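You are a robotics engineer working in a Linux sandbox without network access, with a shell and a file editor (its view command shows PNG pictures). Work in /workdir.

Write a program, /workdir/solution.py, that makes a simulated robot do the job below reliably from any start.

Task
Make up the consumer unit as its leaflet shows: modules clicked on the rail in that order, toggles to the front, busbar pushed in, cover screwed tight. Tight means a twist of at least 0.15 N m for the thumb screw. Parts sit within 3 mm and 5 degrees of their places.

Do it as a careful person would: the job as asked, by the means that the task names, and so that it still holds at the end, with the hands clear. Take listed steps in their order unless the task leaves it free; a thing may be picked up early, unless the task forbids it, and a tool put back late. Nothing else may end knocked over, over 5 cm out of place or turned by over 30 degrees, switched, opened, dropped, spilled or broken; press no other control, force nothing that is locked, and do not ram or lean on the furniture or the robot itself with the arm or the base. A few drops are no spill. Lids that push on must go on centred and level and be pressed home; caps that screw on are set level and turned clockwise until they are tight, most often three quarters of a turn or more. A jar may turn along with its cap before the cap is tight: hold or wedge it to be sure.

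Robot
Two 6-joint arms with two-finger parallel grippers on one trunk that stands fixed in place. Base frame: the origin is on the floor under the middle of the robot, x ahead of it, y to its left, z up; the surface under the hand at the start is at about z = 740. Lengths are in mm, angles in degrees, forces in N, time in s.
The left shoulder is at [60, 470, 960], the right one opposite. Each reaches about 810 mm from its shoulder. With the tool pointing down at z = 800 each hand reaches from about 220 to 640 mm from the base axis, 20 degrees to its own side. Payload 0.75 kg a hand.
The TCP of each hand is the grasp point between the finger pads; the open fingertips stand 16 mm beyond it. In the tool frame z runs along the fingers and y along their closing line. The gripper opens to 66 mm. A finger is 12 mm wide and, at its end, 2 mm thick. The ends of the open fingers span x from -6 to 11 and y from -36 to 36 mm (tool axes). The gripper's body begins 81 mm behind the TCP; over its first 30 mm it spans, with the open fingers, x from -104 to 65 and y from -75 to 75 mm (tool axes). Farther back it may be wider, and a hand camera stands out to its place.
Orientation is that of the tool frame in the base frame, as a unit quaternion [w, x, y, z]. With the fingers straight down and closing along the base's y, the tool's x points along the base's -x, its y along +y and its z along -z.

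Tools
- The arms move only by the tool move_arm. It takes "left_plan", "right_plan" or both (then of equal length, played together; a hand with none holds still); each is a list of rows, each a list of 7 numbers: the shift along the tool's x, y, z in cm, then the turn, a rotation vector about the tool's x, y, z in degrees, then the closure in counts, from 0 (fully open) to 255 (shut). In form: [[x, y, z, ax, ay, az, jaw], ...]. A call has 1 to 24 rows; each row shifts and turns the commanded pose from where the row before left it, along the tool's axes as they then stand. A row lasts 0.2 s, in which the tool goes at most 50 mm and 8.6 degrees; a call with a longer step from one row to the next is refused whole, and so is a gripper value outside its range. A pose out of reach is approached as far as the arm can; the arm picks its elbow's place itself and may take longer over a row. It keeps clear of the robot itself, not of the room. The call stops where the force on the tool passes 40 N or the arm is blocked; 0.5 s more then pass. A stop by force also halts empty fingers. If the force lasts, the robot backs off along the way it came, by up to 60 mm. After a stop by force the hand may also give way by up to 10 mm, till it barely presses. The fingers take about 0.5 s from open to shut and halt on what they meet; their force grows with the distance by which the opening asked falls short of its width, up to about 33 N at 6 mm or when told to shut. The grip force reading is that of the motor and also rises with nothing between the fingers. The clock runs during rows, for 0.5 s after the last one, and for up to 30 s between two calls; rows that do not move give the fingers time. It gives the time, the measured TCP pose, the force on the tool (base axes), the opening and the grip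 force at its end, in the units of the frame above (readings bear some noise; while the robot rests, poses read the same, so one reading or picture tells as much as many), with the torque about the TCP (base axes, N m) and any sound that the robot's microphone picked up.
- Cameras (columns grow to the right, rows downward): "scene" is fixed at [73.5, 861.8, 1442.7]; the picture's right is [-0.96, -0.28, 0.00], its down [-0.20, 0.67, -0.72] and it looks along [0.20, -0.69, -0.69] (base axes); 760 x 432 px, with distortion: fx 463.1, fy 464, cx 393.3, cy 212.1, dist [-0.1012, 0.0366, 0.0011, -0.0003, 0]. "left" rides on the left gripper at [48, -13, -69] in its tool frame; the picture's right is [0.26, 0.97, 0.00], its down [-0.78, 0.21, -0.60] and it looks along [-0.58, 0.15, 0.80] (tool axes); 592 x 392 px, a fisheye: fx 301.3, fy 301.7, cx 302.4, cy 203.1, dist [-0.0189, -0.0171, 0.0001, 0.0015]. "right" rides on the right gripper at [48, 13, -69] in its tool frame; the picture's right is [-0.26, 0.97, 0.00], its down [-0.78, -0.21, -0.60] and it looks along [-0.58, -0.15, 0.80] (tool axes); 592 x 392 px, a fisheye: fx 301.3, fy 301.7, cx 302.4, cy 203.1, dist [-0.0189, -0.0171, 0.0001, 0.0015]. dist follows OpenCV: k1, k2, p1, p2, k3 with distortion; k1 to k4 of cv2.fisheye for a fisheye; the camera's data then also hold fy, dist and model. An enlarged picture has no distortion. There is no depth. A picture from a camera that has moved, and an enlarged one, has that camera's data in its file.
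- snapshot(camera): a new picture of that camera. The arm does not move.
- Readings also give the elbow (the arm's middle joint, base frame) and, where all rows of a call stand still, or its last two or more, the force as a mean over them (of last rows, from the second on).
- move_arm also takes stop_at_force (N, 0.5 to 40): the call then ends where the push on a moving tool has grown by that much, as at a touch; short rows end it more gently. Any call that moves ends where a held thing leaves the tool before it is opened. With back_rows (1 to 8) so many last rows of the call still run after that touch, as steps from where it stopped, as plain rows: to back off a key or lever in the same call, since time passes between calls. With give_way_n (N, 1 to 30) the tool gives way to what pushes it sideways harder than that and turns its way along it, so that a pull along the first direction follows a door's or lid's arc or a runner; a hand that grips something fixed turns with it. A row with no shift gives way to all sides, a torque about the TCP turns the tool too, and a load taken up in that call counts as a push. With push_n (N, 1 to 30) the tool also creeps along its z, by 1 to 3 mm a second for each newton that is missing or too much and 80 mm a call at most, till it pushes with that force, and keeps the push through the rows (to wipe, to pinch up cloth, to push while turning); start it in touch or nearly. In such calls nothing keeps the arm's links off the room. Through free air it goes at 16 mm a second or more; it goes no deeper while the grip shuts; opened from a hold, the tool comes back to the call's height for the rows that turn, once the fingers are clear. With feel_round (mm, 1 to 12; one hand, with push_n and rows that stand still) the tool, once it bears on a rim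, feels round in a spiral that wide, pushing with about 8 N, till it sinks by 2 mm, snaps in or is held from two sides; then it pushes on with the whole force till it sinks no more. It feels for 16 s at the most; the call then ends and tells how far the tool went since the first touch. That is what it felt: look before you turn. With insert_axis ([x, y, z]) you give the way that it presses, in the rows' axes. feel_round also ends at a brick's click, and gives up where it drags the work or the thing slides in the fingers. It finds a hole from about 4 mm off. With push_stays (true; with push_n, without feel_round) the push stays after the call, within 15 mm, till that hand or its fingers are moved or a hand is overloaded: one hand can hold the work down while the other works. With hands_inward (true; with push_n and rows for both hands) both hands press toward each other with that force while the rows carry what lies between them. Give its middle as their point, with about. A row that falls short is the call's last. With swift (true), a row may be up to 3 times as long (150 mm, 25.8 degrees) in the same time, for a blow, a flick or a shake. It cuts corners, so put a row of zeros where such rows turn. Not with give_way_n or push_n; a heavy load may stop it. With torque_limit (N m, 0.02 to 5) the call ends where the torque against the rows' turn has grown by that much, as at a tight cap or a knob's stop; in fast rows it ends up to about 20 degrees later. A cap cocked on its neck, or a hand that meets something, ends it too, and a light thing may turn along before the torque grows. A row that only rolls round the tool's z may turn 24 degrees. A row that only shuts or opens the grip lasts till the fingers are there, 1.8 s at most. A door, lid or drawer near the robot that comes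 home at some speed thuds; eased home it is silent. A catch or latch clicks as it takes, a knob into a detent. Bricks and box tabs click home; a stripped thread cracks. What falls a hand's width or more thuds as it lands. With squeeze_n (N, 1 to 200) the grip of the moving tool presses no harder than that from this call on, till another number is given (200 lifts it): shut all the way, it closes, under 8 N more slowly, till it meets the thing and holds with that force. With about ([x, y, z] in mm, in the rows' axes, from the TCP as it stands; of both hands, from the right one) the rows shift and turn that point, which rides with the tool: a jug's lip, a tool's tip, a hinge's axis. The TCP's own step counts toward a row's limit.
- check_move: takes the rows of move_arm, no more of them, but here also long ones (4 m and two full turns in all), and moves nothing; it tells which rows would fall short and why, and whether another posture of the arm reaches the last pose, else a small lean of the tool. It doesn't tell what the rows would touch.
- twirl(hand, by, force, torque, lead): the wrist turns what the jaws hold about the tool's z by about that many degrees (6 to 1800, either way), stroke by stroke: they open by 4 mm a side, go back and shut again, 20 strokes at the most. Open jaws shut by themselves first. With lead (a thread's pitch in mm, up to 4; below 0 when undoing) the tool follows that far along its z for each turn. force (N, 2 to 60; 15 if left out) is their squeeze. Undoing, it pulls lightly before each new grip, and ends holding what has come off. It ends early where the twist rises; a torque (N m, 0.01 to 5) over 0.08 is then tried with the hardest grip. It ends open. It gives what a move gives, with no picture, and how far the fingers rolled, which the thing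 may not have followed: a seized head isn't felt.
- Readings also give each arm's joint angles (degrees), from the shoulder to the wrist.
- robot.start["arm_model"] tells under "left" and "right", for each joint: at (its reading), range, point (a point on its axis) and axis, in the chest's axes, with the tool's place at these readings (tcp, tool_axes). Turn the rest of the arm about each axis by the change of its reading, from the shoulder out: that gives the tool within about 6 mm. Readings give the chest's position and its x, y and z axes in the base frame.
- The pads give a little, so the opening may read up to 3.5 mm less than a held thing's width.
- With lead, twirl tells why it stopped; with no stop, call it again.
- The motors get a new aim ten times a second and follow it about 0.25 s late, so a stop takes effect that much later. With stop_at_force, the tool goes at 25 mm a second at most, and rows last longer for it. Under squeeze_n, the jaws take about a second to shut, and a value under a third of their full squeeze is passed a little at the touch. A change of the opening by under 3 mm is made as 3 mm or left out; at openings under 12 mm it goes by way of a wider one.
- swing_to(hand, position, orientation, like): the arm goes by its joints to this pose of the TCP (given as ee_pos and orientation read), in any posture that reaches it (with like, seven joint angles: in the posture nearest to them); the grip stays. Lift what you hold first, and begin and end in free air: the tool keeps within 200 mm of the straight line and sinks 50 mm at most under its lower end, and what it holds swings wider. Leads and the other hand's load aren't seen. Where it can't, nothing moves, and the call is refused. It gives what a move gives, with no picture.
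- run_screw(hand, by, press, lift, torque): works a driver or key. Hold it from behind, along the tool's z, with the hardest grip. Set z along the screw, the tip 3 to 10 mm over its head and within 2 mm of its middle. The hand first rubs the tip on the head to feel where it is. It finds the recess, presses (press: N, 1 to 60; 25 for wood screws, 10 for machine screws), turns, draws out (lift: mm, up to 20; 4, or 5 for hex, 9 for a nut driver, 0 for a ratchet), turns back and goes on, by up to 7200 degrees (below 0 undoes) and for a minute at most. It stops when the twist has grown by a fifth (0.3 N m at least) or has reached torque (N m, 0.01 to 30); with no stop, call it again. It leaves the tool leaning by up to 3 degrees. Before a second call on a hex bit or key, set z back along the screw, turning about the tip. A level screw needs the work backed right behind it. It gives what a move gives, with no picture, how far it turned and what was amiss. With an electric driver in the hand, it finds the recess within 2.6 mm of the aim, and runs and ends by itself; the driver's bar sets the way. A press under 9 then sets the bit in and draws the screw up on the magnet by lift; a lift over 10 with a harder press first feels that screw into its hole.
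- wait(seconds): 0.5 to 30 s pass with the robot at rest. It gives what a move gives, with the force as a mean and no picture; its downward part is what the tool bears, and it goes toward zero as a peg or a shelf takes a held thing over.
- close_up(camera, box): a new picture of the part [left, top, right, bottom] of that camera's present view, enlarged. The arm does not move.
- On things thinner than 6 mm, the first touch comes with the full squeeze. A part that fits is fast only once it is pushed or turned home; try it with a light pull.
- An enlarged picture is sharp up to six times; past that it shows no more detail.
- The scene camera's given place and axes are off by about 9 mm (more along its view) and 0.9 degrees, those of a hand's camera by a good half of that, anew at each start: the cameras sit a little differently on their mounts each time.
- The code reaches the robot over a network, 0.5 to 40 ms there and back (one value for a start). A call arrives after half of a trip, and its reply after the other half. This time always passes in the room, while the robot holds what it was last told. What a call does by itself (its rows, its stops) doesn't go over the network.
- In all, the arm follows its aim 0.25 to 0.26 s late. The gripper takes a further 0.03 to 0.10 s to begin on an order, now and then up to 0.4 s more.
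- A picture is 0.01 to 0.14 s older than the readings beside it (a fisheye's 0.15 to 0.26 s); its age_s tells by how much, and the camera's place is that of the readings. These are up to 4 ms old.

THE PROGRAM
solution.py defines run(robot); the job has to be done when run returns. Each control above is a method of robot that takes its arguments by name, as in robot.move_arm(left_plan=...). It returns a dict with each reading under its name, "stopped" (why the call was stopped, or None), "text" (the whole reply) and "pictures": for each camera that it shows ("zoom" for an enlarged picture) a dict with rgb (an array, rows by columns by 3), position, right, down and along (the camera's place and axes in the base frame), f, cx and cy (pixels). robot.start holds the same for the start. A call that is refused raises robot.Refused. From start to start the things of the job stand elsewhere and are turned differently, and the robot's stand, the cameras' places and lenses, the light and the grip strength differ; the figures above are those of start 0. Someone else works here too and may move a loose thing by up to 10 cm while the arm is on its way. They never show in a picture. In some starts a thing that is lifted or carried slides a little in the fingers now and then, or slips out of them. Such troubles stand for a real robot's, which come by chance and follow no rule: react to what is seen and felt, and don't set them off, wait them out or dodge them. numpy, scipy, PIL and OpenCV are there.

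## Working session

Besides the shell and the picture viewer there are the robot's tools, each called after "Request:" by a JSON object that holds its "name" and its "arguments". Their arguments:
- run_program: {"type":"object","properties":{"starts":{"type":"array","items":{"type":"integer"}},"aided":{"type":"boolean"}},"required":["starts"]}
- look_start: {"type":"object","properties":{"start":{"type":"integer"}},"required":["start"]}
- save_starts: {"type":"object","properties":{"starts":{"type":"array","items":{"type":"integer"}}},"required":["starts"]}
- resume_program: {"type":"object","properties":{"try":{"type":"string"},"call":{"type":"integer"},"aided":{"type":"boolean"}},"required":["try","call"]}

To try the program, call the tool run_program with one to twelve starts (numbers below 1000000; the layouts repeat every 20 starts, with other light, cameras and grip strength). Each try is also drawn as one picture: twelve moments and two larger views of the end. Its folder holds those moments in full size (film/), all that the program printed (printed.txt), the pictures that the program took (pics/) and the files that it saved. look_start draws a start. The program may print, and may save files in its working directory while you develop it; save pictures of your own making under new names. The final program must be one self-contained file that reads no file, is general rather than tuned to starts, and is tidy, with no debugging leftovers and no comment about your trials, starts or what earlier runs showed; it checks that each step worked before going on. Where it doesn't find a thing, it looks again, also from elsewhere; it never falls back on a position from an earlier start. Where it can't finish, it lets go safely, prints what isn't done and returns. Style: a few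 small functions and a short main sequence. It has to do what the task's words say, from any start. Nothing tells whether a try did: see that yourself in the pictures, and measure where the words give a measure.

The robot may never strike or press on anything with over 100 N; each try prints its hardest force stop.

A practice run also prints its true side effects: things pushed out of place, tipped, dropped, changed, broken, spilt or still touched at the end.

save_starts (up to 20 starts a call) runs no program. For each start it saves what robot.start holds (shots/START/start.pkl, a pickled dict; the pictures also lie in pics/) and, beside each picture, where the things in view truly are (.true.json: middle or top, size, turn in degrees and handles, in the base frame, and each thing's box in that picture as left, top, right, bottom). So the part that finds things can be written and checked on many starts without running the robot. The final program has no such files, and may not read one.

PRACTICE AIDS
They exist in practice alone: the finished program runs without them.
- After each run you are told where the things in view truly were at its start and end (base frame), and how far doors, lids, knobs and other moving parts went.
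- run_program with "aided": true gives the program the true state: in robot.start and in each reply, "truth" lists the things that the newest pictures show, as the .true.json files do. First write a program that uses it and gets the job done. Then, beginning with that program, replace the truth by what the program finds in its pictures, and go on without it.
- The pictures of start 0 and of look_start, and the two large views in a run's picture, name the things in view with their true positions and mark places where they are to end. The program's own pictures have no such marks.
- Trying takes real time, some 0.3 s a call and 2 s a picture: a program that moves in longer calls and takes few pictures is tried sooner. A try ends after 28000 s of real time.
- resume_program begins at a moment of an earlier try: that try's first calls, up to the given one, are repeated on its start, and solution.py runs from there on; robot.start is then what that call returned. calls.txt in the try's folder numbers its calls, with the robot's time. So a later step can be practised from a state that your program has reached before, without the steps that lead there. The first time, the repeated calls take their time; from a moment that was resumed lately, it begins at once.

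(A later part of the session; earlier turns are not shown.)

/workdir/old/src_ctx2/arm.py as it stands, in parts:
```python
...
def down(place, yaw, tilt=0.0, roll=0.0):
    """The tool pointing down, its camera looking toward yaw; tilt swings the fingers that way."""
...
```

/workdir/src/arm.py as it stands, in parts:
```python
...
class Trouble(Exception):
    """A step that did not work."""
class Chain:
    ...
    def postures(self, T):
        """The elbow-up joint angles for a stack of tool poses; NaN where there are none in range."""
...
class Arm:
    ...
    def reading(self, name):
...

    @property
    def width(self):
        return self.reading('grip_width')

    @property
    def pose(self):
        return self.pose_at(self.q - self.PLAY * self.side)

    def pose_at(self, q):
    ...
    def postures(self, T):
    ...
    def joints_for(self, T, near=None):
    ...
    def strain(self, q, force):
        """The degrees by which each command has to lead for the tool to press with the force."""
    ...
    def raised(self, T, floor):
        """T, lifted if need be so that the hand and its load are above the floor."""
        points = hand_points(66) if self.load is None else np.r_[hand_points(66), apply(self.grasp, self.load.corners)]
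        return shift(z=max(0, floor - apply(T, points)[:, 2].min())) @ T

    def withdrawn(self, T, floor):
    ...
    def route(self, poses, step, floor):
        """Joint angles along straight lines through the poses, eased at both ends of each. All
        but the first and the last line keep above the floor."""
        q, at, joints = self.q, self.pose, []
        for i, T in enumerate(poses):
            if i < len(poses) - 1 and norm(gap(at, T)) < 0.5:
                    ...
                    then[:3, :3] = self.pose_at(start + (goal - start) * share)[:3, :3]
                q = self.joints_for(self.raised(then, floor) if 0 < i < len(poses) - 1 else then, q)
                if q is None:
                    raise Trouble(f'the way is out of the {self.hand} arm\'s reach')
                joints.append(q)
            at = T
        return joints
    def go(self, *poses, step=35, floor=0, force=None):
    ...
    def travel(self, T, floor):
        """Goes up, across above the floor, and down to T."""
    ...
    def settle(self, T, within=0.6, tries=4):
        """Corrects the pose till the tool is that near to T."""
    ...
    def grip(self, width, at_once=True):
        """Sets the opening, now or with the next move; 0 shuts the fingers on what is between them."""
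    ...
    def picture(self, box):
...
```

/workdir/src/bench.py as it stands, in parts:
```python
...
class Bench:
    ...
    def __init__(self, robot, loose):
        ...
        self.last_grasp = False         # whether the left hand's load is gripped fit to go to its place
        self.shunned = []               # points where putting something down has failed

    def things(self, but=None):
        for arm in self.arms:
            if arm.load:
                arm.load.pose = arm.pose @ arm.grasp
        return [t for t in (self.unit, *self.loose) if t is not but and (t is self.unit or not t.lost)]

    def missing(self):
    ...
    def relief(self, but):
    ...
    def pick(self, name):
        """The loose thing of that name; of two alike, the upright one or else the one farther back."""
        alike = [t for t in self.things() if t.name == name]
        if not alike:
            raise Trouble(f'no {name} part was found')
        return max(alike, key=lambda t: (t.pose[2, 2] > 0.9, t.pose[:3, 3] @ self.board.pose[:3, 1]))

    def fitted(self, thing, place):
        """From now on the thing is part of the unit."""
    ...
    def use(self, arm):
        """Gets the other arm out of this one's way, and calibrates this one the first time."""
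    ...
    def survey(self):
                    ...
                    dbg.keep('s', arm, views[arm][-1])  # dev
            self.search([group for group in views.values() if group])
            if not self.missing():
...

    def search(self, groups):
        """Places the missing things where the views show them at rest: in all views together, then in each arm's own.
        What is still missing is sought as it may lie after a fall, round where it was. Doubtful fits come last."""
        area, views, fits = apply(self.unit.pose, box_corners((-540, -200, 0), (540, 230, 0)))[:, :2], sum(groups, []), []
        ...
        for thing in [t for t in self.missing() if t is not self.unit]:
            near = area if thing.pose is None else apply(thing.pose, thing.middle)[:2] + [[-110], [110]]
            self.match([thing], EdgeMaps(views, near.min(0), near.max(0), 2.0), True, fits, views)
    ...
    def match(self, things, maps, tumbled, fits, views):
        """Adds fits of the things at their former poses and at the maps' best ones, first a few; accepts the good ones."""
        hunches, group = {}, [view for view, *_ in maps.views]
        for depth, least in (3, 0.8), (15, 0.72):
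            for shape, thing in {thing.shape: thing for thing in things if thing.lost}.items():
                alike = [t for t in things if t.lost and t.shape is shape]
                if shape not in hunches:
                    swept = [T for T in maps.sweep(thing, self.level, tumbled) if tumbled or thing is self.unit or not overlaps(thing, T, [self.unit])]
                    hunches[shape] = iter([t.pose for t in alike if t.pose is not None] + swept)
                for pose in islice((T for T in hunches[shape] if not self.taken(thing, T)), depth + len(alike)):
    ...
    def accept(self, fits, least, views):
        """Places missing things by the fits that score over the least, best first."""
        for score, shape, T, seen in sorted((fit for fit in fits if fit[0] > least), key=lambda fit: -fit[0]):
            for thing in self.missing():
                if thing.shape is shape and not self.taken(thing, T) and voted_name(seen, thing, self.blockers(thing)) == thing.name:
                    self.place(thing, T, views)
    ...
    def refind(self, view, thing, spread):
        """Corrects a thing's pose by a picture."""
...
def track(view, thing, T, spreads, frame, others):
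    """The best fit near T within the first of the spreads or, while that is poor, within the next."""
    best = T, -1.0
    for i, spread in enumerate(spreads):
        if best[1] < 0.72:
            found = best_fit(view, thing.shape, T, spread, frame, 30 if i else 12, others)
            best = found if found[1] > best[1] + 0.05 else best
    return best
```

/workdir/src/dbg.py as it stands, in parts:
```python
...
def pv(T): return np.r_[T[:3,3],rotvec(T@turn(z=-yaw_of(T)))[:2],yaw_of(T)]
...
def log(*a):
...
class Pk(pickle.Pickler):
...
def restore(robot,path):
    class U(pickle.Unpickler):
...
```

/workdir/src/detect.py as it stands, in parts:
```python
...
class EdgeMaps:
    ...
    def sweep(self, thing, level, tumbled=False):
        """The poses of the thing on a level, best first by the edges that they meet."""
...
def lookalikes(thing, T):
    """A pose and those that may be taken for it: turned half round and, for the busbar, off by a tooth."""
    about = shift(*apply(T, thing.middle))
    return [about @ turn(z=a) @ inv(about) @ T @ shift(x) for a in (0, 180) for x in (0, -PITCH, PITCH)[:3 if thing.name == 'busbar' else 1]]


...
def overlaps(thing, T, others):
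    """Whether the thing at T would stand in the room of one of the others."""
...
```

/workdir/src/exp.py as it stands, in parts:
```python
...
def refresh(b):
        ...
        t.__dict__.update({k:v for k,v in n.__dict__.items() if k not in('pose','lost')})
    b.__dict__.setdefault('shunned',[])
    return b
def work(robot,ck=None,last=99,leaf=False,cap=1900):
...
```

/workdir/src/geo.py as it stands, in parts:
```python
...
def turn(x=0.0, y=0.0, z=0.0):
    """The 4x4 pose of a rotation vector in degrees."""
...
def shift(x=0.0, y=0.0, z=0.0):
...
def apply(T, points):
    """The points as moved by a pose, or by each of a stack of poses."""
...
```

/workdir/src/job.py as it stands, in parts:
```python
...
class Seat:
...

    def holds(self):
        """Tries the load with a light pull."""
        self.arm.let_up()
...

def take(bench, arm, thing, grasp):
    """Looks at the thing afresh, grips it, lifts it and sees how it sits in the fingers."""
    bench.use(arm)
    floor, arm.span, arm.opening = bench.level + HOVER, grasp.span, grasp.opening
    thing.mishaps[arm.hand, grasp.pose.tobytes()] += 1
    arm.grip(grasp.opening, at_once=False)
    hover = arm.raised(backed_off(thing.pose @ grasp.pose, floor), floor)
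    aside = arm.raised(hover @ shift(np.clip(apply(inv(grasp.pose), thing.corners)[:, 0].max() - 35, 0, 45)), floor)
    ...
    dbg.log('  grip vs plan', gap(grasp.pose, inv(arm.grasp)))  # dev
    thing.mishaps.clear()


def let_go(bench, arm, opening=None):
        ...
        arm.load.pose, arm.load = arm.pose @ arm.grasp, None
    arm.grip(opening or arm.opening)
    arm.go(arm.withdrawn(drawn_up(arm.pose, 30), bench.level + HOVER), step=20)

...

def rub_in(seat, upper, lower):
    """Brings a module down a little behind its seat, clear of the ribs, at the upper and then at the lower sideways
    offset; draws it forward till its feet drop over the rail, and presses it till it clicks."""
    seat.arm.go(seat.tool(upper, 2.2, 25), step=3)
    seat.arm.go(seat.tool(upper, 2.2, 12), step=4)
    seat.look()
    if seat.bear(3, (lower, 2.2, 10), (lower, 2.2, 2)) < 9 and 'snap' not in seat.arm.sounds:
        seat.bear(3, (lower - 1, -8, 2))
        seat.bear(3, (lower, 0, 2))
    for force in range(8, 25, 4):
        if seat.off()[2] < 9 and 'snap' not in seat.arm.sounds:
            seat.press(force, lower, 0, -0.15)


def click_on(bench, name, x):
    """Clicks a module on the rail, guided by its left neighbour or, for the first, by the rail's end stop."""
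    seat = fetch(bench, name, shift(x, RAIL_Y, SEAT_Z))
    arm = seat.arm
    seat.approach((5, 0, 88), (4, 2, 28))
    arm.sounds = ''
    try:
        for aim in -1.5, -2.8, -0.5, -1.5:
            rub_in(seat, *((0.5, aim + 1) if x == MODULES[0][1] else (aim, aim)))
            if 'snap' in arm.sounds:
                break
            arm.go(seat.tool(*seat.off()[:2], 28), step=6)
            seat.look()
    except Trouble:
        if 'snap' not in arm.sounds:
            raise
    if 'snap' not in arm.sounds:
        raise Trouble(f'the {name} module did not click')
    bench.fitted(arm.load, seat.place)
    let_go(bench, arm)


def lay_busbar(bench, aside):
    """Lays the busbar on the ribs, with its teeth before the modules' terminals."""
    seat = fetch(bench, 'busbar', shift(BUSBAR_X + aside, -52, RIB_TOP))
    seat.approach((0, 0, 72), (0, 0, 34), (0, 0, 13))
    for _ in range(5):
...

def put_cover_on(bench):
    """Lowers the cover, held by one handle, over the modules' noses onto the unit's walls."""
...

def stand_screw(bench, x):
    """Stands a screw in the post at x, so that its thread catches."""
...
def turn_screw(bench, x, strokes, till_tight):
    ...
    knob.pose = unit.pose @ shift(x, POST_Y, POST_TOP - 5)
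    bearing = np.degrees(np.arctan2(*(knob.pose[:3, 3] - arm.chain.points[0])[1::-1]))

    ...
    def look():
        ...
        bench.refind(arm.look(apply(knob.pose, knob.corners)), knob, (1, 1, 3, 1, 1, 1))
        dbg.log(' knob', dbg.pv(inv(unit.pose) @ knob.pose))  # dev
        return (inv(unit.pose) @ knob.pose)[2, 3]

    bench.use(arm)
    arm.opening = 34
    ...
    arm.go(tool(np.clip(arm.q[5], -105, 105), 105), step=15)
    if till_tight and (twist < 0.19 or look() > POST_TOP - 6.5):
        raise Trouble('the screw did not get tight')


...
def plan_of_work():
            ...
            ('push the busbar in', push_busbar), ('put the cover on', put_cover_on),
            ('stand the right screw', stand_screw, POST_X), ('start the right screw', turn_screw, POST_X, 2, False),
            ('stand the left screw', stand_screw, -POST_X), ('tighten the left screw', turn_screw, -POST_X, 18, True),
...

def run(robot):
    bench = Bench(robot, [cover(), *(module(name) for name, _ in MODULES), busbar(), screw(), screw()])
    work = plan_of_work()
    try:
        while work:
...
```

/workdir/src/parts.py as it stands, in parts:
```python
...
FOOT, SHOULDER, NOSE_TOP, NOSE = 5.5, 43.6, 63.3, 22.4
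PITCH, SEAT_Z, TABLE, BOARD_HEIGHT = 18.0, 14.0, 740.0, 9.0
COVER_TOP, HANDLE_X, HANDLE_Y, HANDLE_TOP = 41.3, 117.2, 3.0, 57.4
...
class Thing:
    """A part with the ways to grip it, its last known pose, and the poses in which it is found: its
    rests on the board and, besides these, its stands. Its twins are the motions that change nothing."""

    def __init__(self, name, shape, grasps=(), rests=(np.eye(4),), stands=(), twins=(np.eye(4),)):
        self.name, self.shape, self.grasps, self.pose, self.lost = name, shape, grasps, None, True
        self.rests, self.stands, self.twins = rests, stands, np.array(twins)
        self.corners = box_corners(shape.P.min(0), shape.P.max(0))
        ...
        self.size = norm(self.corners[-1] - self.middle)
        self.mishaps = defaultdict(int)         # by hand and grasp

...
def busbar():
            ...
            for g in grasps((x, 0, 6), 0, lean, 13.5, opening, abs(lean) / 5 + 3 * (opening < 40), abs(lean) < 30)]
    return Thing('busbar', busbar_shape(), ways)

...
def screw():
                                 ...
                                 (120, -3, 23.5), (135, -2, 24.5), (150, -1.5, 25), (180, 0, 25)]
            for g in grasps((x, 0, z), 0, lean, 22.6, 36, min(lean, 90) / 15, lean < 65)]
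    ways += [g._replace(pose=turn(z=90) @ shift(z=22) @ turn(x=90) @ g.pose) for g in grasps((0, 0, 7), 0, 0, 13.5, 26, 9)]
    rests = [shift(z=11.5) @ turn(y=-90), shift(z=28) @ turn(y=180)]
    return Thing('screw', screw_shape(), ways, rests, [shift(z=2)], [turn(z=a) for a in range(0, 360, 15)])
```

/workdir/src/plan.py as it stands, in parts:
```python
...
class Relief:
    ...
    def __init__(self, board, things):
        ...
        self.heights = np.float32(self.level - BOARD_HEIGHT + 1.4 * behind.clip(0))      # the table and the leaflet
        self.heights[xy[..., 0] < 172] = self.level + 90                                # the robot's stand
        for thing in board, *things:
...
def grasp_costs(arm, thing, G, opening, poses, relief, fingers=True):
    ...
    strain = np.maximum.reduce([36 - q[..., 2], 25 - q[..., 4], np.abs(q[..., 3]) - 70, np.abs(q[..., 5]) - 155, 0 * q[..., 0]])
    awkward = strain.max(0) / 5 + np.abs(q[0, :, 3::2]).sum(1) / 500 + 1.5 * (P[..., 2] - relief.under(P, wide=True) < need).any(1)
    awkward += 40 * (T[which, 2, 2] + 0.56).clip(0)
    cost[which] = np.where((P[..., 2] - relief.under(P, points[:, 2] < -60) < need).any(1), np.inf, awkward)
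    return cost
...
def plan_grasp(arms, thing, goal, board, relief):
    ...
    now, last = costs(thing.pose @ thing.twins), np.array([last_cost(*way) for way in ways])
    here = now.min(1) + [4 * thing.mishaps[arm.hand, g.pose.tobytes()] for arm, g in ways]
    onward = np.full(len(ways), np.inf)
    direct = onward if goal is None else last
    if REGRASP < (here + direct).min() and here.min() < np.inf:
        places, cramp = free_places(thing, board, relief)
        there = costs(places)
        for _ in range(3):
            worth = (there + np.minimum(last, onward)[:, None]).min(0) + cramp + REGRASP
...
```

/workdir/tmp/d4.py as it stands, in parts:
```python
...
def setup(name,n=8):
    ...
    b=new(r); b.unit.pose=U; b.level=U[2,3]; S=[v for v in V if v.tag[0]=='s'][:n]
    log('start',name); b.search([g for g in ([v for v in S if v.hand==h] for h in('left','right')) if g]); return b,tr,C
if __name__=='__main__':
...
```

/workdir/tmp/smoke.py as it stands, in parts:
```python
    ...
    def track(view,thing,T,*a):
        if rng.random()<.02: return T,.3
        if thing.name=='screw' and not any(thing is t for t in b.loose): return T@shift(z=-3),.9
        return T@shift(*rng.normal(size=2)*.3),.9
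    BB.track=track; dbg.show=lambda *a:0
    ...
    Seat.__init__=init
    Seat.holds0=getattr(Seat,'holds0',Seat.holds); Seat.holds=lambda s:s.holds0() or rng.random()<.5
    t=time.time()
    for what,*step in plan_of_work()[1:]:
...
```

```bash
cd /workdir/src && python3 - <<'E'
import re
def sub(f,a,b,n=1):
    s=open(f).read(); assert s.count(a)>=1,(f,a); assert n!=1 or s.count(a)==1,(f,a,s.count(a)); open(f,'w').write(s.replace(a,b))

# ---- arm
sub('arm.py','''        """T, lifted if need be so that the hand and its load are above the floor."""
        points = hand_points(66) if self.load is None else np.r_[hand_points(66), apply(self.grasp, self.load.corners)]
        return shift(z=max(0, floor - apply(T, points)[:, 2].min())) @ T
''','''        """T, lifted if need be so that the hand and its load are above the floor, and drawn in if that is out of reach."""
        points = hand_points(66) if self.load is None else np.r_[hand_points(66), apply(self.grasp, self.load.corners)]
        inward = unit_vector((self.chain.points[0] - T[:3, 3])[:2])
        poses = np.array([shift(*inward * d, max(0, floor - apply(T, points)[:, 2].min())) @ T for d in range(0, 40, 4)])
        return poses[np.isfinite(self.postures(poses)[:, 0]).argmax()]
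''')
sub('arm.py','''        """Joint angles along straight lines through the poses, eased at both ends of each. All
        but the first and the last line keep above the floor."""
        q, at, joints = self.q, self.pose, []
''','''        """Joint angles that take the load's middle along straight lines through the poses, eased at both ends of
        each and slowed where the arm is stretched. All but the first and the last line keep above the floor."""
        q, at, joints = self.q, self.pose, []
        hub = apply(self.grasp, self.load.middle) if self.load else np.zeros(3)
''')
sub('arm.py','''                q = self.joints_for(self.raised(then, floor) if 0 < i < len(poses) - 1 else then, q)
                if q is None:
                    raise Trouble(f'the way is out of the {self.hand} arm\\'s reach')
                joints.append(q)
''','''                then[:3, 3] += apply(at, hub) * (1 - share) + apply(T, hub) * share - apply(then, hub)
                before, q = q, self.joints_for(self.raised(then, floor) if 0 < i < len(poses) - 1 else then, q)
                if q is None:
                    raise Trouble(f'the way is out of the {self.hand} arm\\'s reach')
                joints += list(np.linspace(before, q, int(10 * abs(q[2] / before[2] - 1)) + 2)[1:])
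''')
sub('arm.py','''    @property
    def pose(self):
''','''    @property
    def clicked(self):
        """Whether more latches have been heard to take than to let go."""
        return self.sounds.count('snap') > self.sounds.count('pop')

    @property
    def pose(self):
''')

# ---- parts
sub('parts.py','''            for g in grasps((x, 0, z), 0, lean, 22.6, 36, min(lean, 90) / 15, lean < 65)]
''','''            for g in grasps((x, 0, z), 0, lean, 22.6, 36, min(lean, 90) / 15, lean < 65)]
    ways = [g._replace(final=g.final and g.pose[2, 0] > -0.3) for g in ways]        # else the camera would not see the post
''')
sub('parts.py',"self.mishaps = defaultdict(int)         # by hand and grasp","self.uses = defaultdict(int)            # by hand and grasp")

# ---- plan
sub('plan.py',"    awkward = strain.max(0) / 5 + np.abs(q[0, :, 3::2]).sum(1) / 500 + 1.5 * (P[..., 2] - relief.under(P, wide=True) < need).any(1)\n    awkward += 40 * (T[which, 2, 2] + 0.56).clip(0)\n",
"    awkward = np.polyval([1 / 15, 1 / 5, 0], strain.max(0).clip(0, 16)) + np.abs(q[0, :, 3::2]).sum(1) / 500\n    awkward += 1.5 * (P[..., 2] - relief.under(P, wide=True) < need).any(1) + 40 * (T[which, 2, 2] + 0.56).clip(0)\n")
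sub('plan.py',"    here = now.min(1) + [4 * thing.mishaps[arm.hand, g.pose.tobytes()] for arm, g in ways]\n    onward = np.full(len(ways), np.inf)\n",
"    worn = np.array([4 * thing.uses[arm.hand, g.pose.tobytes()] for arm, g in ways])\n    here, onward = now.min(1) + worn, np.full(len(ways), np.inf)\n")
sub('plan.py',"        there = costs(places)\n","        there = costs(places) + (worn * np.isinf(last))[:, None]\n")

# ---- detect
sub('detect.py','''    about = shift(*apply(T, thing.middle))
    return [about @ turn(z=a) @ inv(about) @ T @ shift(x) for a in (0, 180) for x in (0, -PITCH, PITCH)[:3 if thing.name == 'busbar' else 1]]
''','''    frames = [T @ shift(*thing.middle), shift(*apply(T, thing.middle))][:1 if T[2, 2] > 0.99 else 2]
    return [G @ echo for G in (T, *(F @ turn(z=180) @ inv(F) @ T for F in frames)) for echo in (np.eye(4), *thing.echoes)]
''')
sub('parts.py','''    rests on the board and, besides these, its stands. Its twins are the motions that change nothing."""

    def __init__(self, name, shape, grasps=(), rests=(np.eye(4),), stands=(), twins=(np.eye(4),)):''','''    rests on the board and, besides these, its stands. Its twins are the motions that change nothing,
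    its echoes those that change little."""

    def __init__(self, name, shape, grasps=(), rests=(np.eye(4),), stands=(), twins=(np.eye(4),), echoes=()):''')
sub('parts.py',"self.rests, self.stands, self.twins = rests, stands, np.array(twins)","self.rests, self.stands, self.twins, self.echoes = rests, stands, np.array(twins), echoes")
sub('parts.py',"return Thing('busbar', busbar_shape(), ways)","return Thing('busbar', busbar_shape(), ways, echoes=[shift(-PITCH), shift(PITCH)])")

# ---- bench
sub('bench.py','''        self.shunned = []               # points where putting something down has failed
''','''        self.shunned = []               # points where putting something down has failed
        self.rail = -0.8                # how far behind their seats the modules seem to be as they click
        self.screws = {}                # those that are in their posts, by their x
''')
sub('bench.py',"return [t for t in (self.unit, *self.loose) if t is not but and (t is self.unit or not t.lost)]",
"return [t for t in (self.unit, *self.loose, *self.screws.values()) if t is not but and (t is self.unit or not t.lost)]")
sub('bench.py','''        """The loose thing of that name; of two alike, the upright one or else the one farther back."""
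        alike = [t for t in self.things() if t.name == name]
        if not alike:
            raise Trouble(f'no {name} part was found')
        return max(alike, key=lambda t: (t.pose[2, 2] > 0.9, t.pose[:3, 3] @ self.board.pose[:3, 1]))
''','''        """The loose thing of that name; of two alike, the one on the unit, or else the upright one or the one farther back."""
        def rank(thing):
            x, y, _ = apply(inv(self.unit.pose) @ thing.pose, thing.middle)
            return abs(x) < 125 and abs(y) < 95, thing.pose[2, 2] > 0.9, y

        alike = [t for t in self.loose if t.name == name and not t.lost]
        if not alike:
            raise Trouble(f'no {name} part was found')
        return max(alike, key=rank)
''')
sub('bench.py',"self.search([group for group in views.values() if group])","self.search([group for group in views.values() if group], again == 2)")
sub('bench.py','''    def search(self, groups):
        """Places the missing things where the views show them at rest: in all views together, then in each arm's own.
        What is still missing is sought as it may lie after a fall, round where it was. Doubtful fits come last."""''',
'''    def search(self, groups, everywhere):
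        """Places the missing things where the views show them at rest: in all views together, then in each arm's own. What is
        still missing is sought as it may lie after a fall, round where it was or everywhere. Doubtful fits come last."""''')
sub('bench.py',"near = area if thing.pose is None else","near = area if everywhere or thing.pose is None else")
sub('bench.py','''        hunches, group = {}, [view for view, *_ in maps.views]
''','''        hunches, group = {}, [view for view, *_ in maps.views]
        covered = tumbled and all(t.name == 'screw' for t in self.loose)
        levels = [self.level, self.level + WALL_TOP + COVER_TOP][:1 + covered]
''')
sub('bench.py','''                    swept = [T for T in maps.sweep(thing, self.level, tumbled) if tumbled or thing is self.unit or not overlaps(thing, T, [self.unit])]
''','''                    swept = [T for poses in zip(*(maps.sweep(thing, level, tumbled) for level in levels)) for T in poses
                             if tumbled or thing is self.unit or not overlaps(thing, T, [self.unit])]
''')
sub('bench.py','''        """Places missing things by the fits that score over the least, best first."""''','''        """Places missing things by the fits that score over the least, best first; of two alike, the one that was nearer."""''')
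sub('bench.py',"            for thing in self.missing():\n                if thing.shape is shape and","            for thing in sorted(self.missing(), key=lambda t: t.pose is not None and norm(gap(t.pose, T)[:3])):\n                if thing.shape is shape and")
sub('bench.py','''    """The best fit near T within the first of the spreads or, while that is poor, within the next."""
    best = T, -1.0
    for i, spread in enumerate(spreads):
        if best[1] < 0.72:
            found = best_fit(view, thing.shape, T, spread, frame, 30 if i else 12, others)
            best = found if found[1] > best[1] + 0.05 else best
    return best
''','''    """The best fit near T within the first of the spreads or, while that is poor, within the next.
    The farther off another fit lies, the better it has to be."""
    best = best_fit(view, thing.shape, T, spreads[0], frame, 12, others)
    for spread in spreads[1:]:
        if best[1] < 0.72:
            found = best_fit(view, thing.shape, T, spread, frame, 30, others)
            best = found if found[1] > best[1] + 0.04 + 0.004 * norm(gap(T, found[0])[:3]) else best
    echoes = [best_fit(view, thing.shape, best[0] @ echo, spreads[0], frame, 1, others) for echo in thing.echoes]
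    return max([best, *((G, score - 0.03) for G, score in echoes)], key=lambda r: r[1])
''')

# ---- job
s=open('job.py').read()
a=s.index('\n    def holds(self):'); b=s.index('\n\ndef take(')
s=s[:a]+s[b:]
s=s.replace("thing.mishaps[arm.hand, grasp.pose.tobytes()] += 1","thing.uses[arm.hand, grasp.pose.tobytes()] += 1").replace("    thing.mishaps.clear()\n","")
s=s.replace("    arm.grip(opening or arm.opening)\n","    arm.grip(max(opening or arm.opening, arm.width + 6 * (arm.jaw == 255)))\n")
s=s.replace("""    hover = arm.raised(backed_off(thing.pose @ grasp.pose, floor), floor)""","""    hover = arm.raised(backed_off(thing.pose @ grasp.pose, floor), floor)""")
a=s.index('def rub_in('); b=s.index('def put_cover_on(')
s=s[:a]+'''def rub_in(seat, upper, lower):
    """Brings a module down a little behind its seat, clear of the ribs, at the upper and then at the lower sideways
    offset; works it to and fro till its feet drop over the rail, and presses it till it clicks."""
    arm, rail = seat.arm, seat.bench.rail
    arm.go(seat.tool(upper, 2.2, 25), step=3)
    arm.go(seat.tool(upper, 2.2, 12), step=4)
    seat.look()
    seat.bear(3, (lower, 2.2, 10), (lower, 2.2, 2))
    for lead in 2, 3.5, 5, 3:
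        _, y, z = seat.off()[:3]
        if not arm.clicked and (3 if abs(y - rail) < 0.7 else 2) < z < 9:
            seat.bear(3, (lower, rail + lead * np.sign(rail - y), 2))
    for force in range(8, 25, 4):
        if not arm.clicked and seat.off()[2] < 9:
            seat.press(force, lower, rail, -0.15)


def click_on(bench, name, x):
    """Clicks a module on the rail, guided by its left neighbour or, for the first, by the rail's end stop."""
    seat = fetch(bench, name, shift(x, RAIL_Y, SEAT_Z))
    arm = seat.arm
    seat.approach((5, 0, 88), (4, 2, 28))
    arm.sounds = ''
    try:
        for aim in -1.5, -2.8, -0.5, -1.5:
            rub_in(seat, *((0.5, aim + 1) if x == MODULES[0][1] else (aim, aim)))
            if arm.clicked:
                break
            arm.go(seat.tool(*seat.off()[:2], 28), step=6)
            seat.look()
    except Trouble:
        if not arm.clicked:
            raise
    if not arm.clicked:
        raise Trouble(f'the {name} module did not click')
    bench.rail = (bench.rail + np.clip(seat.off()[1], -2.5, 1)) / 2
    bench.fitted(arm.load, seat.place)
    let_go(bench, arm)


def lay_busbar(bench, aside):
    """Lays the busbar on the ribs, with its teeth before the modules' terminals."""
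    seat = fetch(bench, 'busbar', shift(BUSBAR_X + aside, -52, RIB_TOP))
    seat.approach((0, 0, 72), (0, 0, 34), (0, 0, 13))
    for within in np.linspace(1.1, 1.9, 5):
        seat.arm.settle(seat.tool(z=6), 0.8, 5)
        seat.bear(2, (0, 0, 0))
        seat.look()
        if (np.abs(seat.off()) < [within, 4, 5, 5, 3, 2]).all():
            return let_go(bench, seat.arm, 21)
        seat.arm.go(seat.tool(z=14), step=6)
    raise Trouble('the busbar would not lie straight')


def push_busbar(bench):
    """Lays the busbar on the ribs and pushes it in with the fingertips, working it sideways where its teeth catch."""
    arm, unit, bar, aside = bench.left, bench.unit, bench.pick('busbar'), 0.0
    home = shift(BUSBAR_X, BUSBAR_Y, RIB_TOP)

    def off():
        return gap(home, inv(unit.pose) @ bar.pose)

    def ready():
        return (np.abs(off() + [0, 12, 0, 0, 0, 0]) < [2.7 if off()[1] < -13 else 7, 16, 7, 10, 5, 5]).all()

    def tips(y, z=36, x=0.0):
        return unit.pose @ shift(BUSBAR_X + x, BUSBAR_Y + y - 7, z) @ down((0, 0, 0), -90, -15) @ shift(-7.35, 0, -16.4)

    def look():
        view = arm.picture(WIDE)
        bench.refind(view, unit, (3, 3, 1.5, 0.3, 0.3, 1))
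        bench.refind(view, bar, (4, 4, 1, 1, 1, 2))
        dbg.log(' bar', off())  # dev

    def push(force, y, x=0.0):
        """Pushes the bar toward y; it is taken to be where the fingertips get to."""
        arm.go(tips(y, x=x), step=2, force=force * unit.pose[:3, 1])
        reached = gap(tips(0), arm.pose)[:3] @ unit.pose[:3, 1]
        bar.pose = unit.pose @ shift(off()[0], min(max(reached, off()[1]), 0)) @ home
        dbg.log(' push', force, y, x, 'reached %.1f' % reached, arm.reading('wrist_force'))  # dev

    for _ in range(4):
        if arm.load or not ready():
            lay_busbar(bench, aside)
        bench.use(arm)
        arm.grip(44, at_once=False)
        arm.travel(tips(-28, 70), bench.level + HOVER)
        look()
        if ready():
            break
        aside = np.clip(aside - 0.6 * off()[0], -2, 2)
    for force, within in (8, 1.8), (14, 2.2), (20, 2.6):
        if not ready():
            break
        side = -np.sign(off()[0])
        arm.go(tips(off()[1] - 8, 42), step=8)
        arm.settle(tips(off()[1] - 5), 1.5, 4)
        push(2, -4)
        for wag in 9, -9:
            if off()[1] < -8:
                push(5, -6, wag * side)
        push(force, min(0, off()[1] + 6))
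        arm.go(tips(off()[1] - 12, 38), tips(-28, 70), step=10)
        look()
        if (np.abs(off()) < [4, within, 3.5, 6, 4, 3]).all():
            return bench.fitted(bar, home)
    raise Trouble('the busbar did not go in')


'''+s[b:]
a=s.index('def stand_screw('); b=s.index('    bearing = np.degrees(np.arctan2(*(knob')
s=s[:a]+'''def stand_screw(bench, place):
    """Stands a screw in a post. That it is in the post's hole shows by how far it sinks below the cover's top."""
    seat = fetch(bench, 'screw', place)
    arm = seat.arm
    seat.approach((0, 0, 43), (0, 0, 21))
    for aims in np.array([[(0, 0), (0, 0)], [(0, -1), (0, 1)], [(1, 0), (-1, 0)]]) * 1.3:
        arm.go(seat.tool(0, 9, 11), step=4)
        top = seat.bear(2, (0, 9, 2))
        for aim in aims:
            arm.go(seat.tool(*seat.off()[:2], top + 5), step=4)
            arm.settle(seat.tool(*aim, top + 5), 0.8, 5)
            seat.bear(2, (*aim, top - 7))
            x, y = 2.5 * unit_vector(aim - seat.off()[:2])
            for rub in (x, y), (-y, x), (-x, -y), (y, -x):
                if seat.off()[2] > top - 5.2:
                    seat.bear(2, (*aim + rub, top - 7))
            dbg.log(' sunk %.1f' % (top - seat.off()[2]))  # dev
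            if seat.off()[2] < top - 4.5:
                return let_go(bench, arm, 32)
        arm.go(seat.tool(*seat.off()[:2], 18), step=6)
        seat.look()
    raise Trouble('the screw did not go into its post')


def turn_screw(bench, knob, x, strokes):
    """Turns the screw in the post at x down, stroke by stroke, with a grip that slips before the thread
    would strip. Tells whether it is tight."""
    arm, unit = bench.left, bench.unit
'''+s[b:]
s=s.replace("""    bearing = np.degrees(np.arctan2(*(knob.pose""","""    bearing = np.degrees(np.arctan2(*(knob.pose""")
s=s.replace('''        dbg.log(' knob', dbg.pv(inv(unit.pose) @ knob.pose))  # dev
        return''','''        dbg.log(' knob', dbg.pv(inv(unit.pose) @ knob.pose))  # dev
        if not stands_in(bench, knob, x):
            raise Trouble('the screw does not stand in its post')
        return''')
s=s.replace('''    if till_tight and (twist < 0.19 or look() > POST_TOP - 6.5):
        raise Trouble('the screw did not get tight')
''','''    return twist > 0.19 and look() < POST_TOP - 6


def stands_in(bench, knob, x):
    return knob.pose[2, 2] > 0.98 and norm(apply(inv(bench.unit.pose), knob.pose[:3, 3]) - [x, POST_Y, POST_TOP - 5]) < 7


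def start_screw(bench, x):
    """Stands a screw in the post at x and turns it till its thread holds it."""
    knob = bench.left.load or bench.pick('screw')
    if bench.left.load or not stands_in(bench, knob, x):
        stand_screw(bench, shift(x, POST_Y, POST_TOP - 3))
    turn_screw(bench, knob, x, 2)
    bench.loose.remove(knob)
    bench.screws[x] = knob


def tighten_screw(bench, x):
    if not turn_screw(bench, bench.screws[x], x, 16):
        raise Trouble('the screw did not get tight')
''')
a=s.index("            ('stand the right screw'"); b=s.index('\n\n\ndef run(')
s=s[:a]+"""            ('start the right screw', start_screw, POST_X), ('start the left screw', start_screw, -POST_X),
            ('tighten the left screw', tighten_screw, -POST_X), ('tighten the right screw', tighten_screw, POST_X)]"""+s[b:]
open('job.py','w').write(s)
sub('exp.py',"    b.__dict__.setdefault('shunned',[])\n","    b.__dict__.setdefault('shunned',[]); b.__dict__.setdefault('rail',-.8); b.__dict__.setdefault('screws',{})\n")
E
sed -n '/^def turn_screw/,/^def stands_in/p' job.py; python3 -c "
from job import *
for g in screw().grasps: print(g.final, g.pose[2,:3].round(2), end=' | ')"
```

```text
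def turn_screw(bench, knob, x, strokes):
    """Turns the screw in the post at x down, stroke by stroke, with a grip that slips before the thread
    would strip. Tells whether it is tight."""
    arm, unit = bench.left, bench.unit
    bearing = np.degrees(np.arctan2(*(knob.pose[:3, 3] - arm.chain.points[0])[1::-1]))

    def tool(yaw, z=COVER_TOP + WALL_TOP + 6.5):
        return down([*knob.pose[:2, 3], unit.pose[2, 3] + z], bearing + yaw) @ shift(z=-16.4)

    def look():
        bench.refind(arm.picture(WIDE), unit, (3, 3, 1.5, 0.3, 0.3, 1))
        knob.pose = unit.pose @ shift(x, POST_Y, POST_TOP - 5)
        bench.refind(arm.look(apply(knob.pose, knob.corners)), knob, (1, 1, 3, 1, 1, 1))
        dbg.log(' knob', dbg.pv(inv(unit.pose) @ knob.pose))  # dev
        if not stands_in(bench, knob, x):
            raise Trouble('the screw does not stand in its post')
        return (inv(unit.pose) @ knob.pose)[2, 3]

    bench.use(arm)
    arm.opening = 34
    arm.grip(34, at_once=False)
    arm.travel(tool(0, 105), bench.level + HOVER + 10)
    look()
    arm.go(tool(0), step=8)
    for _ in range(strokes):
        arm.roll(arm.q[5] + arm.lead[5] - 105)
        arm.settle(tool(105), 1.8, 2)
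        arm.let_up()
        arm.grip(0)
        if abs(arm.width - 22) > 3:
            raise Trouble('the fingers missed the screw')
        twist = arm.roll(205, torque_limit=0.2)
        dbg.log(' stroke %.3f' % twist, arm.q[5].round(), arm.width, arm.reply['stopped'], arm.sounds)  # dev
        if twist > 0.1 or arm.reply['stopped']:
            twist = np.mean([arm.roll(8) for _ in range(5)][1:])
            dbg.log('  twist %.3f' % twist)  # dev
        arm.let_up()
        arm.grip(34)
        if twist > 0.19:
            break
    arm.go(tool(np.clip(arm.q[5], -105, 105), 105), step=15)
    return twist > 0.19 and look() < POST_TOP - 6


def stands_in(bench, knob, x):
True [-0.  0. -1.] | True [-0.  0. -1.] | True [-0.26  0.   -0.97] | True [ 0.26  0.   -0.97] | False [-0.5   0.   -0.87] | True [ 0.5   0.   -0.87] | False [-0.71  0.   -0.71] | True [ 0.71  0.   -0.71] | False [-0.87  0.   -0.5 ] | True [ 0.87  0.   -0.5 ] | False [-1.  0.  0.] | False [ 1.  0. -0.] | False [-0.87  0.    0.5 ] | False [0.87 0.   0.5 ] | False [-0.71  0.    0.71] | False [0.71 0.   0.71] | False [-0.5   0.    0.87] | False [0.5  0.   0.87] | False [0. 0. 1.] | False [0. 0. 1.] | False [-0. -1. -0.] | False [-0.  1. -0.] | 
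```

```bash
cd /workdir/tmp; python3 - <<'E'
s=open('smoke.py').read()
s=s.replace("    Seat.holds0=getattr(Seat,'holds0',Seat.holds); Seat.holds=lambda s:s.holds0() or rng.random()<.5\n","")
s=s.replace("        if thing.name=='screw' and not any(thing is t for t in b.loose): return T@shift(z=-3),.9\n","        if thing.name=='screw' and any(thing is t for t in b.screws.values()): return T@shift(z=-3),.9\n")
open('smoke.py','w').write(s)
s=open('d4.py').read().replace("if g]); return b,tr,C","if g],False); return b,tr,C"); open('d4.py','w').write(s)
s=open('t5.py').read().replace("if g])\n","if g],False)\n"); open('t5.py','w').write(s)
E
cd a; (time python3 ../smoke.py 034:9) 2>&1 | tail -20 &
cd /workdir/tmp; mkdir -p b; cd b; cat > ../x4.py <<'E'
from w1 import *
from exp import *
class R: pass
b=refresh(restore(R(),'/workdir/runs/037_start33/ck_11.pkl')); L=b.left
c=b.pick('cover'); U=b.unit.pose
for dx,dy,yaw in product((-30,0,40),(-60,0),(0,90,180,-90,150,-150)):
    c.pose=U@shift(-285+dy,10+dx)@turn(z=yaw); L.load=None
    p=plan_grasp(b.arms,c,U@shift(z=WALL_TOP),b.board,b.relief(c))
    if not p: print(dx,dy,yaw,'no plan'); continue
    a,g,on=p; L.load=c; L.grasp=inv(g.pose)
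    L.q=L.joints_for(L.raised(c.pose@g.pose,b.level+CARRY)); T=U@shift(z=WALL_TOP+85)@g.pose
    if on: T=shift(z=16)@on[0][(on[1]+grasp_costs(L,c,g.pose,30,shift(z=3)@on[0],b.relief(c))).argmin()]@g.pose
    fl=b.level+CARRY
    try: J=np.array(L.route([L.raised(L.pose,fl),L.raised(T,fl),T],35,fl))
    except Trouble as e: print(dx,dy,yaw,e); continue
    P=np.array([apply(L.pose_at(q)@L.grasp,c.corners) for q in J])
    print(dx,dy,yaw,'regrasp' if on else '',len(J),'x',P[...,0].min().round(),P[...,0].max().round(),'q',J.min(0).round(),J.max(0).round(),np.abs(np.diff(J,axis=0)).max().round(1))
E
python3 ../x4.py; wait
```

```text
-30 -60 0  13 x 199.0 405.0 q [ -5. -15. 100.   1.  60.  -8.] [ 52.  14. 135.   1.  67.  49.] 8.2
-30 -60 90  17 x 143.0 458.0 q [-22.   3. 100.   1.  62.  49.] [ 52.  14. 115.   1.  67.  63.] 6.1
-30 -60 180  20 x 142.0 461.0 q [-48.   5. 100.   1.  63.  49.] [ 52.  14. 113.   1.  67. 126.] 6.8
-30 -60 -90  23 x 143.0 458.0 q [ -22.  -10.  107.    1.   61. -113.] [ 17.  10. 130.   1.  64.  15.] 8.1
-30 -60 150  21 x 140.0 461.0 q [-17. -42. 130.   1.  61.  15.] [ 17. -10. 153.   1.  69. 128.] 7.4
-30 -60 -150  20 x 144.0 462.0 q [ -54.   -2.  101.    0.   61. -130.] [ 52.  13. 122.   1.  67. -31.] 7.3
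-30 0 0  12 x 198.0 405.0 q [  9. -14. 100.   1.  60.   7.] [ 52.  14. 135.   1.  67.  49.] 6.8
-30 0 90  15 x 143.0 457.0 q [-13.   4. 100.   1.  63.  49.] [ 52.  14. 114.   1.  67.  72.] 6.3
-30 0 180  18 x 141.0 461.0 q [ -39.   -1.  101.    0.   61. -130.] [ 52.  13. 120.   1.  67. -47.] 7.0
-30 0 -90  22 x 143.0 458.0 q [ -13.  -10.  111.    1.   61. -104.] [ 17.   7. 130.   1.  63.  15.] 7.8
-30 0 150  18 x 139.0 460.0 q [-32.   5. 100.   1.  62.  49.] [ 52.  14. 114.   1.  67. 112.] 6.4
-30 0 -150  20 x 143.0 461.0 q [ -46.  -10.  101.    0.   60. -130.] [ 52.  13. 131.   1.  67. -23.] 7.4
0 -60 0  13 x 210.0 423.0 q [ -4. -10. 100.   1.  60.  -7.] [ 52.  14. 130.   1.  67.  49.] 7.5
0 -60 90  17 x 161.0 476.0 q [-20.   6. 100.   1.  63.  49.] [ 52.  15. 111.   1.  67.  65.] 5.8
0 -60 180  20 x 156.0 477.0 q [ -44.    9.  101.    0.   64. -130.] [ 52.  13. 108.   1.  67. -50.] 6.5
0 -60 -90  23 x 160.0 476.0 q [ -20.  -10.  100.    1.   61. -111.] [ 17.  14. 130.   1.  66.  15.] 8.1
0 -60 150  22 x 157.0 480.0 q [-14. -37. 130.   1.  61.  15.] [ 17. -10. 151.   1.  67. 130.] 7.2
0 -60 -150  20 x 155.0 475.0 q [ -49.    2.  101.    0.   61. -130.] [ 52.  13. 118.   1.  67. -27.] 7.6
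0 0 0  12 x 210.0 422.0 q [  8.  -9. 100.   1.  60.   6.] [ 52.  14. 130.   1.  67.  49.] 6.5
0 0 90  16 x 160.0 475.0 q [-12.   8. 100.   1.  64.  49.] [ 52.  14. 109.   1.  67.  73.] 5.5
0 0 180  18 x 156.0 477.0 q [ -36.    3.  101.    0.   62. -130.] [ 52.  13. 116.   1.  67. -43.] 6.8
0 0 -90  22 x 160.0 475.0 q [ -12.  -10.  104.    1.   61. -103.] [ 17.  12. 130.   1.  65.  15.] 7.9
0 0 150  24 x 157.0 480.0 q [  3. -37. 130.   1.  61.  15.] [ 17. -10. 151.   1.  67. 148.] 7.6
0 0 -150  21 x 156.0 475.0 q [ -42.   -6.  101.    0.   60. -130.] [ 52.  14. 127.   1.  67. -19.] 7.3
40 -60 0  13 x 210.0 461.0 q [ -4.  -4. 100.   1.  61.  -6.] [ 52.  14. 124.   1.  67.  49.] 6.7
40 -60 90  12 x 181.0 504.0 q [-39. -21. 130.   1.  60.  15.] [ 17. -10. 140.   1.  61.  44.] 8.2
40 -60 180  21 x 167.0 507.0 q [ -41.   12.  100.    0.   66. -130.] [ 52.  14. 103.   1.  67. -44.] 6.2
40 -60 -90  23 x 179.0 502.0 q [ -18.  -10.   90.    1.   61. -110.] [ 17.  21. 130.   1.  70.  15.] 8.1
40 -60 150  22 x 170.0 516.0 q [-12. -31. 130.   1.  60.  15.] [ 17. -10. 148.   1.  64. 133.] 7.4
40 -60 -150  21 x 165.0 504.0 q [ -44.    6.  101.    0.   63. -130.] [ 52.  13. 112.   1.  67. -22.] 7.8
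40 0 0  12 x 210.0 460.0 q [  8.  -2. 100.   1.  61.   5.] [ 52.  14. 122.   1.  67.  49.] 6.0
40 0 90  10 x 180.0 503.0 q [-26. -24. 130.   1.  61.  15.] [ 17. -10. 143.   1.  62.  56.] 8.1
40 0 180  18 x 167.0 506.0 q [ -33.    8.  101.    0.   64. -130.] [ 52.  14. 108.   1.  67. -40.] 7.0
40 0 -90  22 x 179.0 502.0 q [ -11.  -10.   94.    1.   61. -102.] [ 17.  18. 130.   1.  68.  15.] 7.9
40 0 150  24 x 170.0 515.0 q [  3. -31. 130.   1.  60.  15.] [ 17. -10. 148.   1.  64. 148.] 7.4
40 0 -150  22 x 165.0 503.0 q [ -37.   -1.  100.    0.   61. -130.] [ 52.  14. 121.   1.  67. -14.] 7.7
Trouble: the blue part has slid in the fingers.
Trouble: the red part is not where it was.
Trouble: the left arm was stopped: fake.
Trouble: the left arm was stopped: fake.
Trouble: the unit part is not where it was.
Trouble: the unit part is not where it was.
Trouble: the busbar part has slid in the fingers.
034:9 sim 1053.799999999999 real 28.31719946861267

real	1m3.539s
user	1m2.732s
sys	0m0.643s
```

```bash
cd /workdir/src && python3 - <<'E'
def sub(f,a,b,n=1):
    s=open(f).read(); assert s.count(a)==1,(f,a,s.count(a)); open(f,'w').write(s.replace(a,b))
sub('arm.py','''                then[:3, 3] += apply(at, hub) * (1 - share) + apply(T, hub) * share - apply(then, hub)
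''','''                if turns and self.load:
                    then[:3, 3] += apply(at, hub) * (1 - share) + apply(T, hub) * share - apply(then, hub)
                    then[0, 3] += np.clip(STAND_X + 15 - apply(then @ self.grasp, self.load.corners)[:, 0].min(), 0, 250 * share * (1 - share))
''')
sub('arm.py','''        """Joint angles that take the load's middle along straight lines through the poses, eased at both ends of
        each and slowed where the arm is stretched. All but the first and the last line keep above the floor."""
        q, at, joints = self.q, self.pose, []
        hub = apply(self.grasp, self.load.middle) if self.load else np.zeros(3)
''','''        """Joint angles along straight lines through the poses, eased at both ends of each and slowed where the arm is stretched.
        All but the first and the last line keep above the floor. A load turns about its middle, clear of the robot's stand."""
        q, at, joints = self.q, self.pose, []
''')
sub('arm.py','''                if turns and self.load:
''','''                if turns and self.load:
                    hub = apply(self.grasp, self.load.middle)
''')
sub('parts.py',"PITCH, SEAT_Z, TABLE, BOARD_HEIGHT = 18.0, 14.0, 740.0, 9.0","PITCH, SEAT_Z, TABLE, BOARD_HEIGHT, STAND_X = 18.0, 14.0, 740.0, 9.0, 172.0")
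sub('plan.py',"self.heights[xy[..., 0] < 172] = self.level + 90                                # the robot's stand","self.heights[xy[..., 0] < STAND_X] = self.level + 90                            # the robot's stand")
E
cd ../tmp/b; python3 ../x4.py | awk 'NR<13' ; cd /workdir; ls runs/037_start33/ runs/037_start33/film | head -60
```

```text
-30 -60 0  13 x 199.0 405.0 q [ -5. -15. 100.   1.  60.  -8.] [ 52.  14. 135.   1.  67.  49.] 8.2
-30 -60 90  17 x 171.0 501.0 q [-21.  10. 100.   1.  65.  49.] [ 52.  14. 106.   1.  67.  63.] 5.9
-30 -60 180  20 x 186.0 501.0 q [-48.   6.  98.   1.  63.  49.] [ 52.  16. 112.   1.  68. 126.] 6.9
-30 -60 -90  23 x 174.0 501.0 q [ -21.  -10.  101.    1.   61. -113.] [ 17.  14. 130.   1.  66.  15.] 8.1
-30 -60 150  21 x 152.0 501.0 q [-16. -38. 130.   1.  61.  15.] [ 17. -10. 152.   1.  67. 128.] 8.2
-30 -60 -150  20 x 161.0 500.0 q [ -53.   -1.   96.    0.   61. -130.] [ 52.  16. 121.   1.  68. -30.] 8.9
-30 0 0  12 x 198.0 405.0 q [  9. -14. 100.   1.  60.   7.] [ 52.  14. 135.   1.  67.  49.] 6.8
-30 0 90  15 x 171.0 501.0 q [-13.   8. 100.   1.  64.  49.] [ 52.  14. 109.   1.  67.  72.] 6.1
-30 0 180  18 x 186.0 501.0 q [ -39.   -1.   96.    0.   61. -130.] [ 52.  17. 120.   1.  68. -47.] 7.4
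-30 0 -90  22 x 173.0 502.0 q [ -13.  -10.  103.    1.   61. -104.] [ 17.  12. 130.   1.  66.  15.] 7.8
-30 0 150  18 x 151.0 501.0 q [-31.   5.  98.   1.  63.  49.] [ 52.  16. 113.   1.  68. 112.] 6.5
-30 0 -150  20 x 161.0 500.0 q [ -45.   -9.   95.    0.   60. -130.] [ 52.  18. 130.   1.  69. -23.] 8.9
runs/037_start33/:
calls.log
calls.txt
ck_1.pkl
ck_10.pkl
ck_11.pkl
ck_12.pkl
ck_13.pkl
ck_14.pkl
ck_15.pkl
ck_16.pkl
ck_17.pkl
ck_2.pkl
ck_3.pkl
ck_4.pkl
ck_5.pkl
ck_6.pkl
ck_7.pkl
ck_8.pkl
ck_9.pkl
dev.log
film
film.png
leaf.jpg
log0.pkl
log10.pkl
log11.pkl
ov
pics
printed.txt
solution.py
truth.log

runs/037_start33/film:
00_0s.png
01_40s.png
02_112s.png
03_173s.png
04_245s.png
05_388s.png
06_538s.png
07_842s.png
08_991s.png
09_1162s.png
10_1429s.png
11_1593s.png
```

View /workdir/start0/pics/000_scene.png

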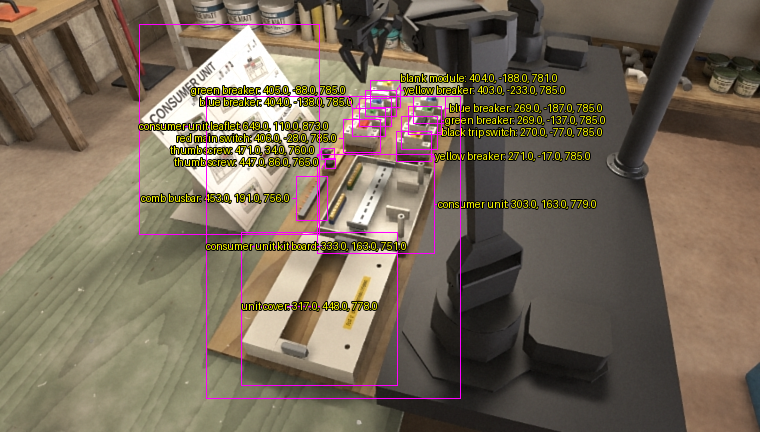

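```bash
cd /workdir/runs; ls */leaf.jpg | tr '\n' ' '; python3 - <<'E'
import cv2,numpy as np
ims=[]
for s in (30,31,33,34,38,29):
    im=cv2.imread(f'037_start{s}/leaf.jpg'); cv2.putText(im,str(s),(5,30),0,1,(0,0,255),2); ims.append(cv2.resize(im,(592,453)))
cv2.imwrite('/workdir/tmp/v.jpg',np.vstack([np.hstack(ims[:3]),np.hstack(ims[3:])]))
E
```

```text
029_start0/leaf.jpg 029_start1/leaf.jpg 029_start2/leaf.jpg 029_start9/leaf.jpg 034_start0/leaf.jpg 034_start9/leaf.jpg 035_start21/leaf.jpg 035_start22/leaf.jpg 035_start23/leaf.jpg 035_start26/leaf.jpg 035_start27/leaf.jpg 035_start30/leaf.jpg 035_start31/leaf.jpg 035_start33/leaf.jpg 035_start34/leaf.jpg 035_start38/leaf.jpg 037_start21/leaf.jpg 037_start22/leaf.jpg 037_start23/leaf.jpg 037_start26/leaf.jpg 037_start29/leaf.jpg 037_start30/leaf.jpg 037_start31/leaf.jpg 037_start33/leaf.jpg 037_start34/leaf.jpg 037_start38/leaf.jpg 
```

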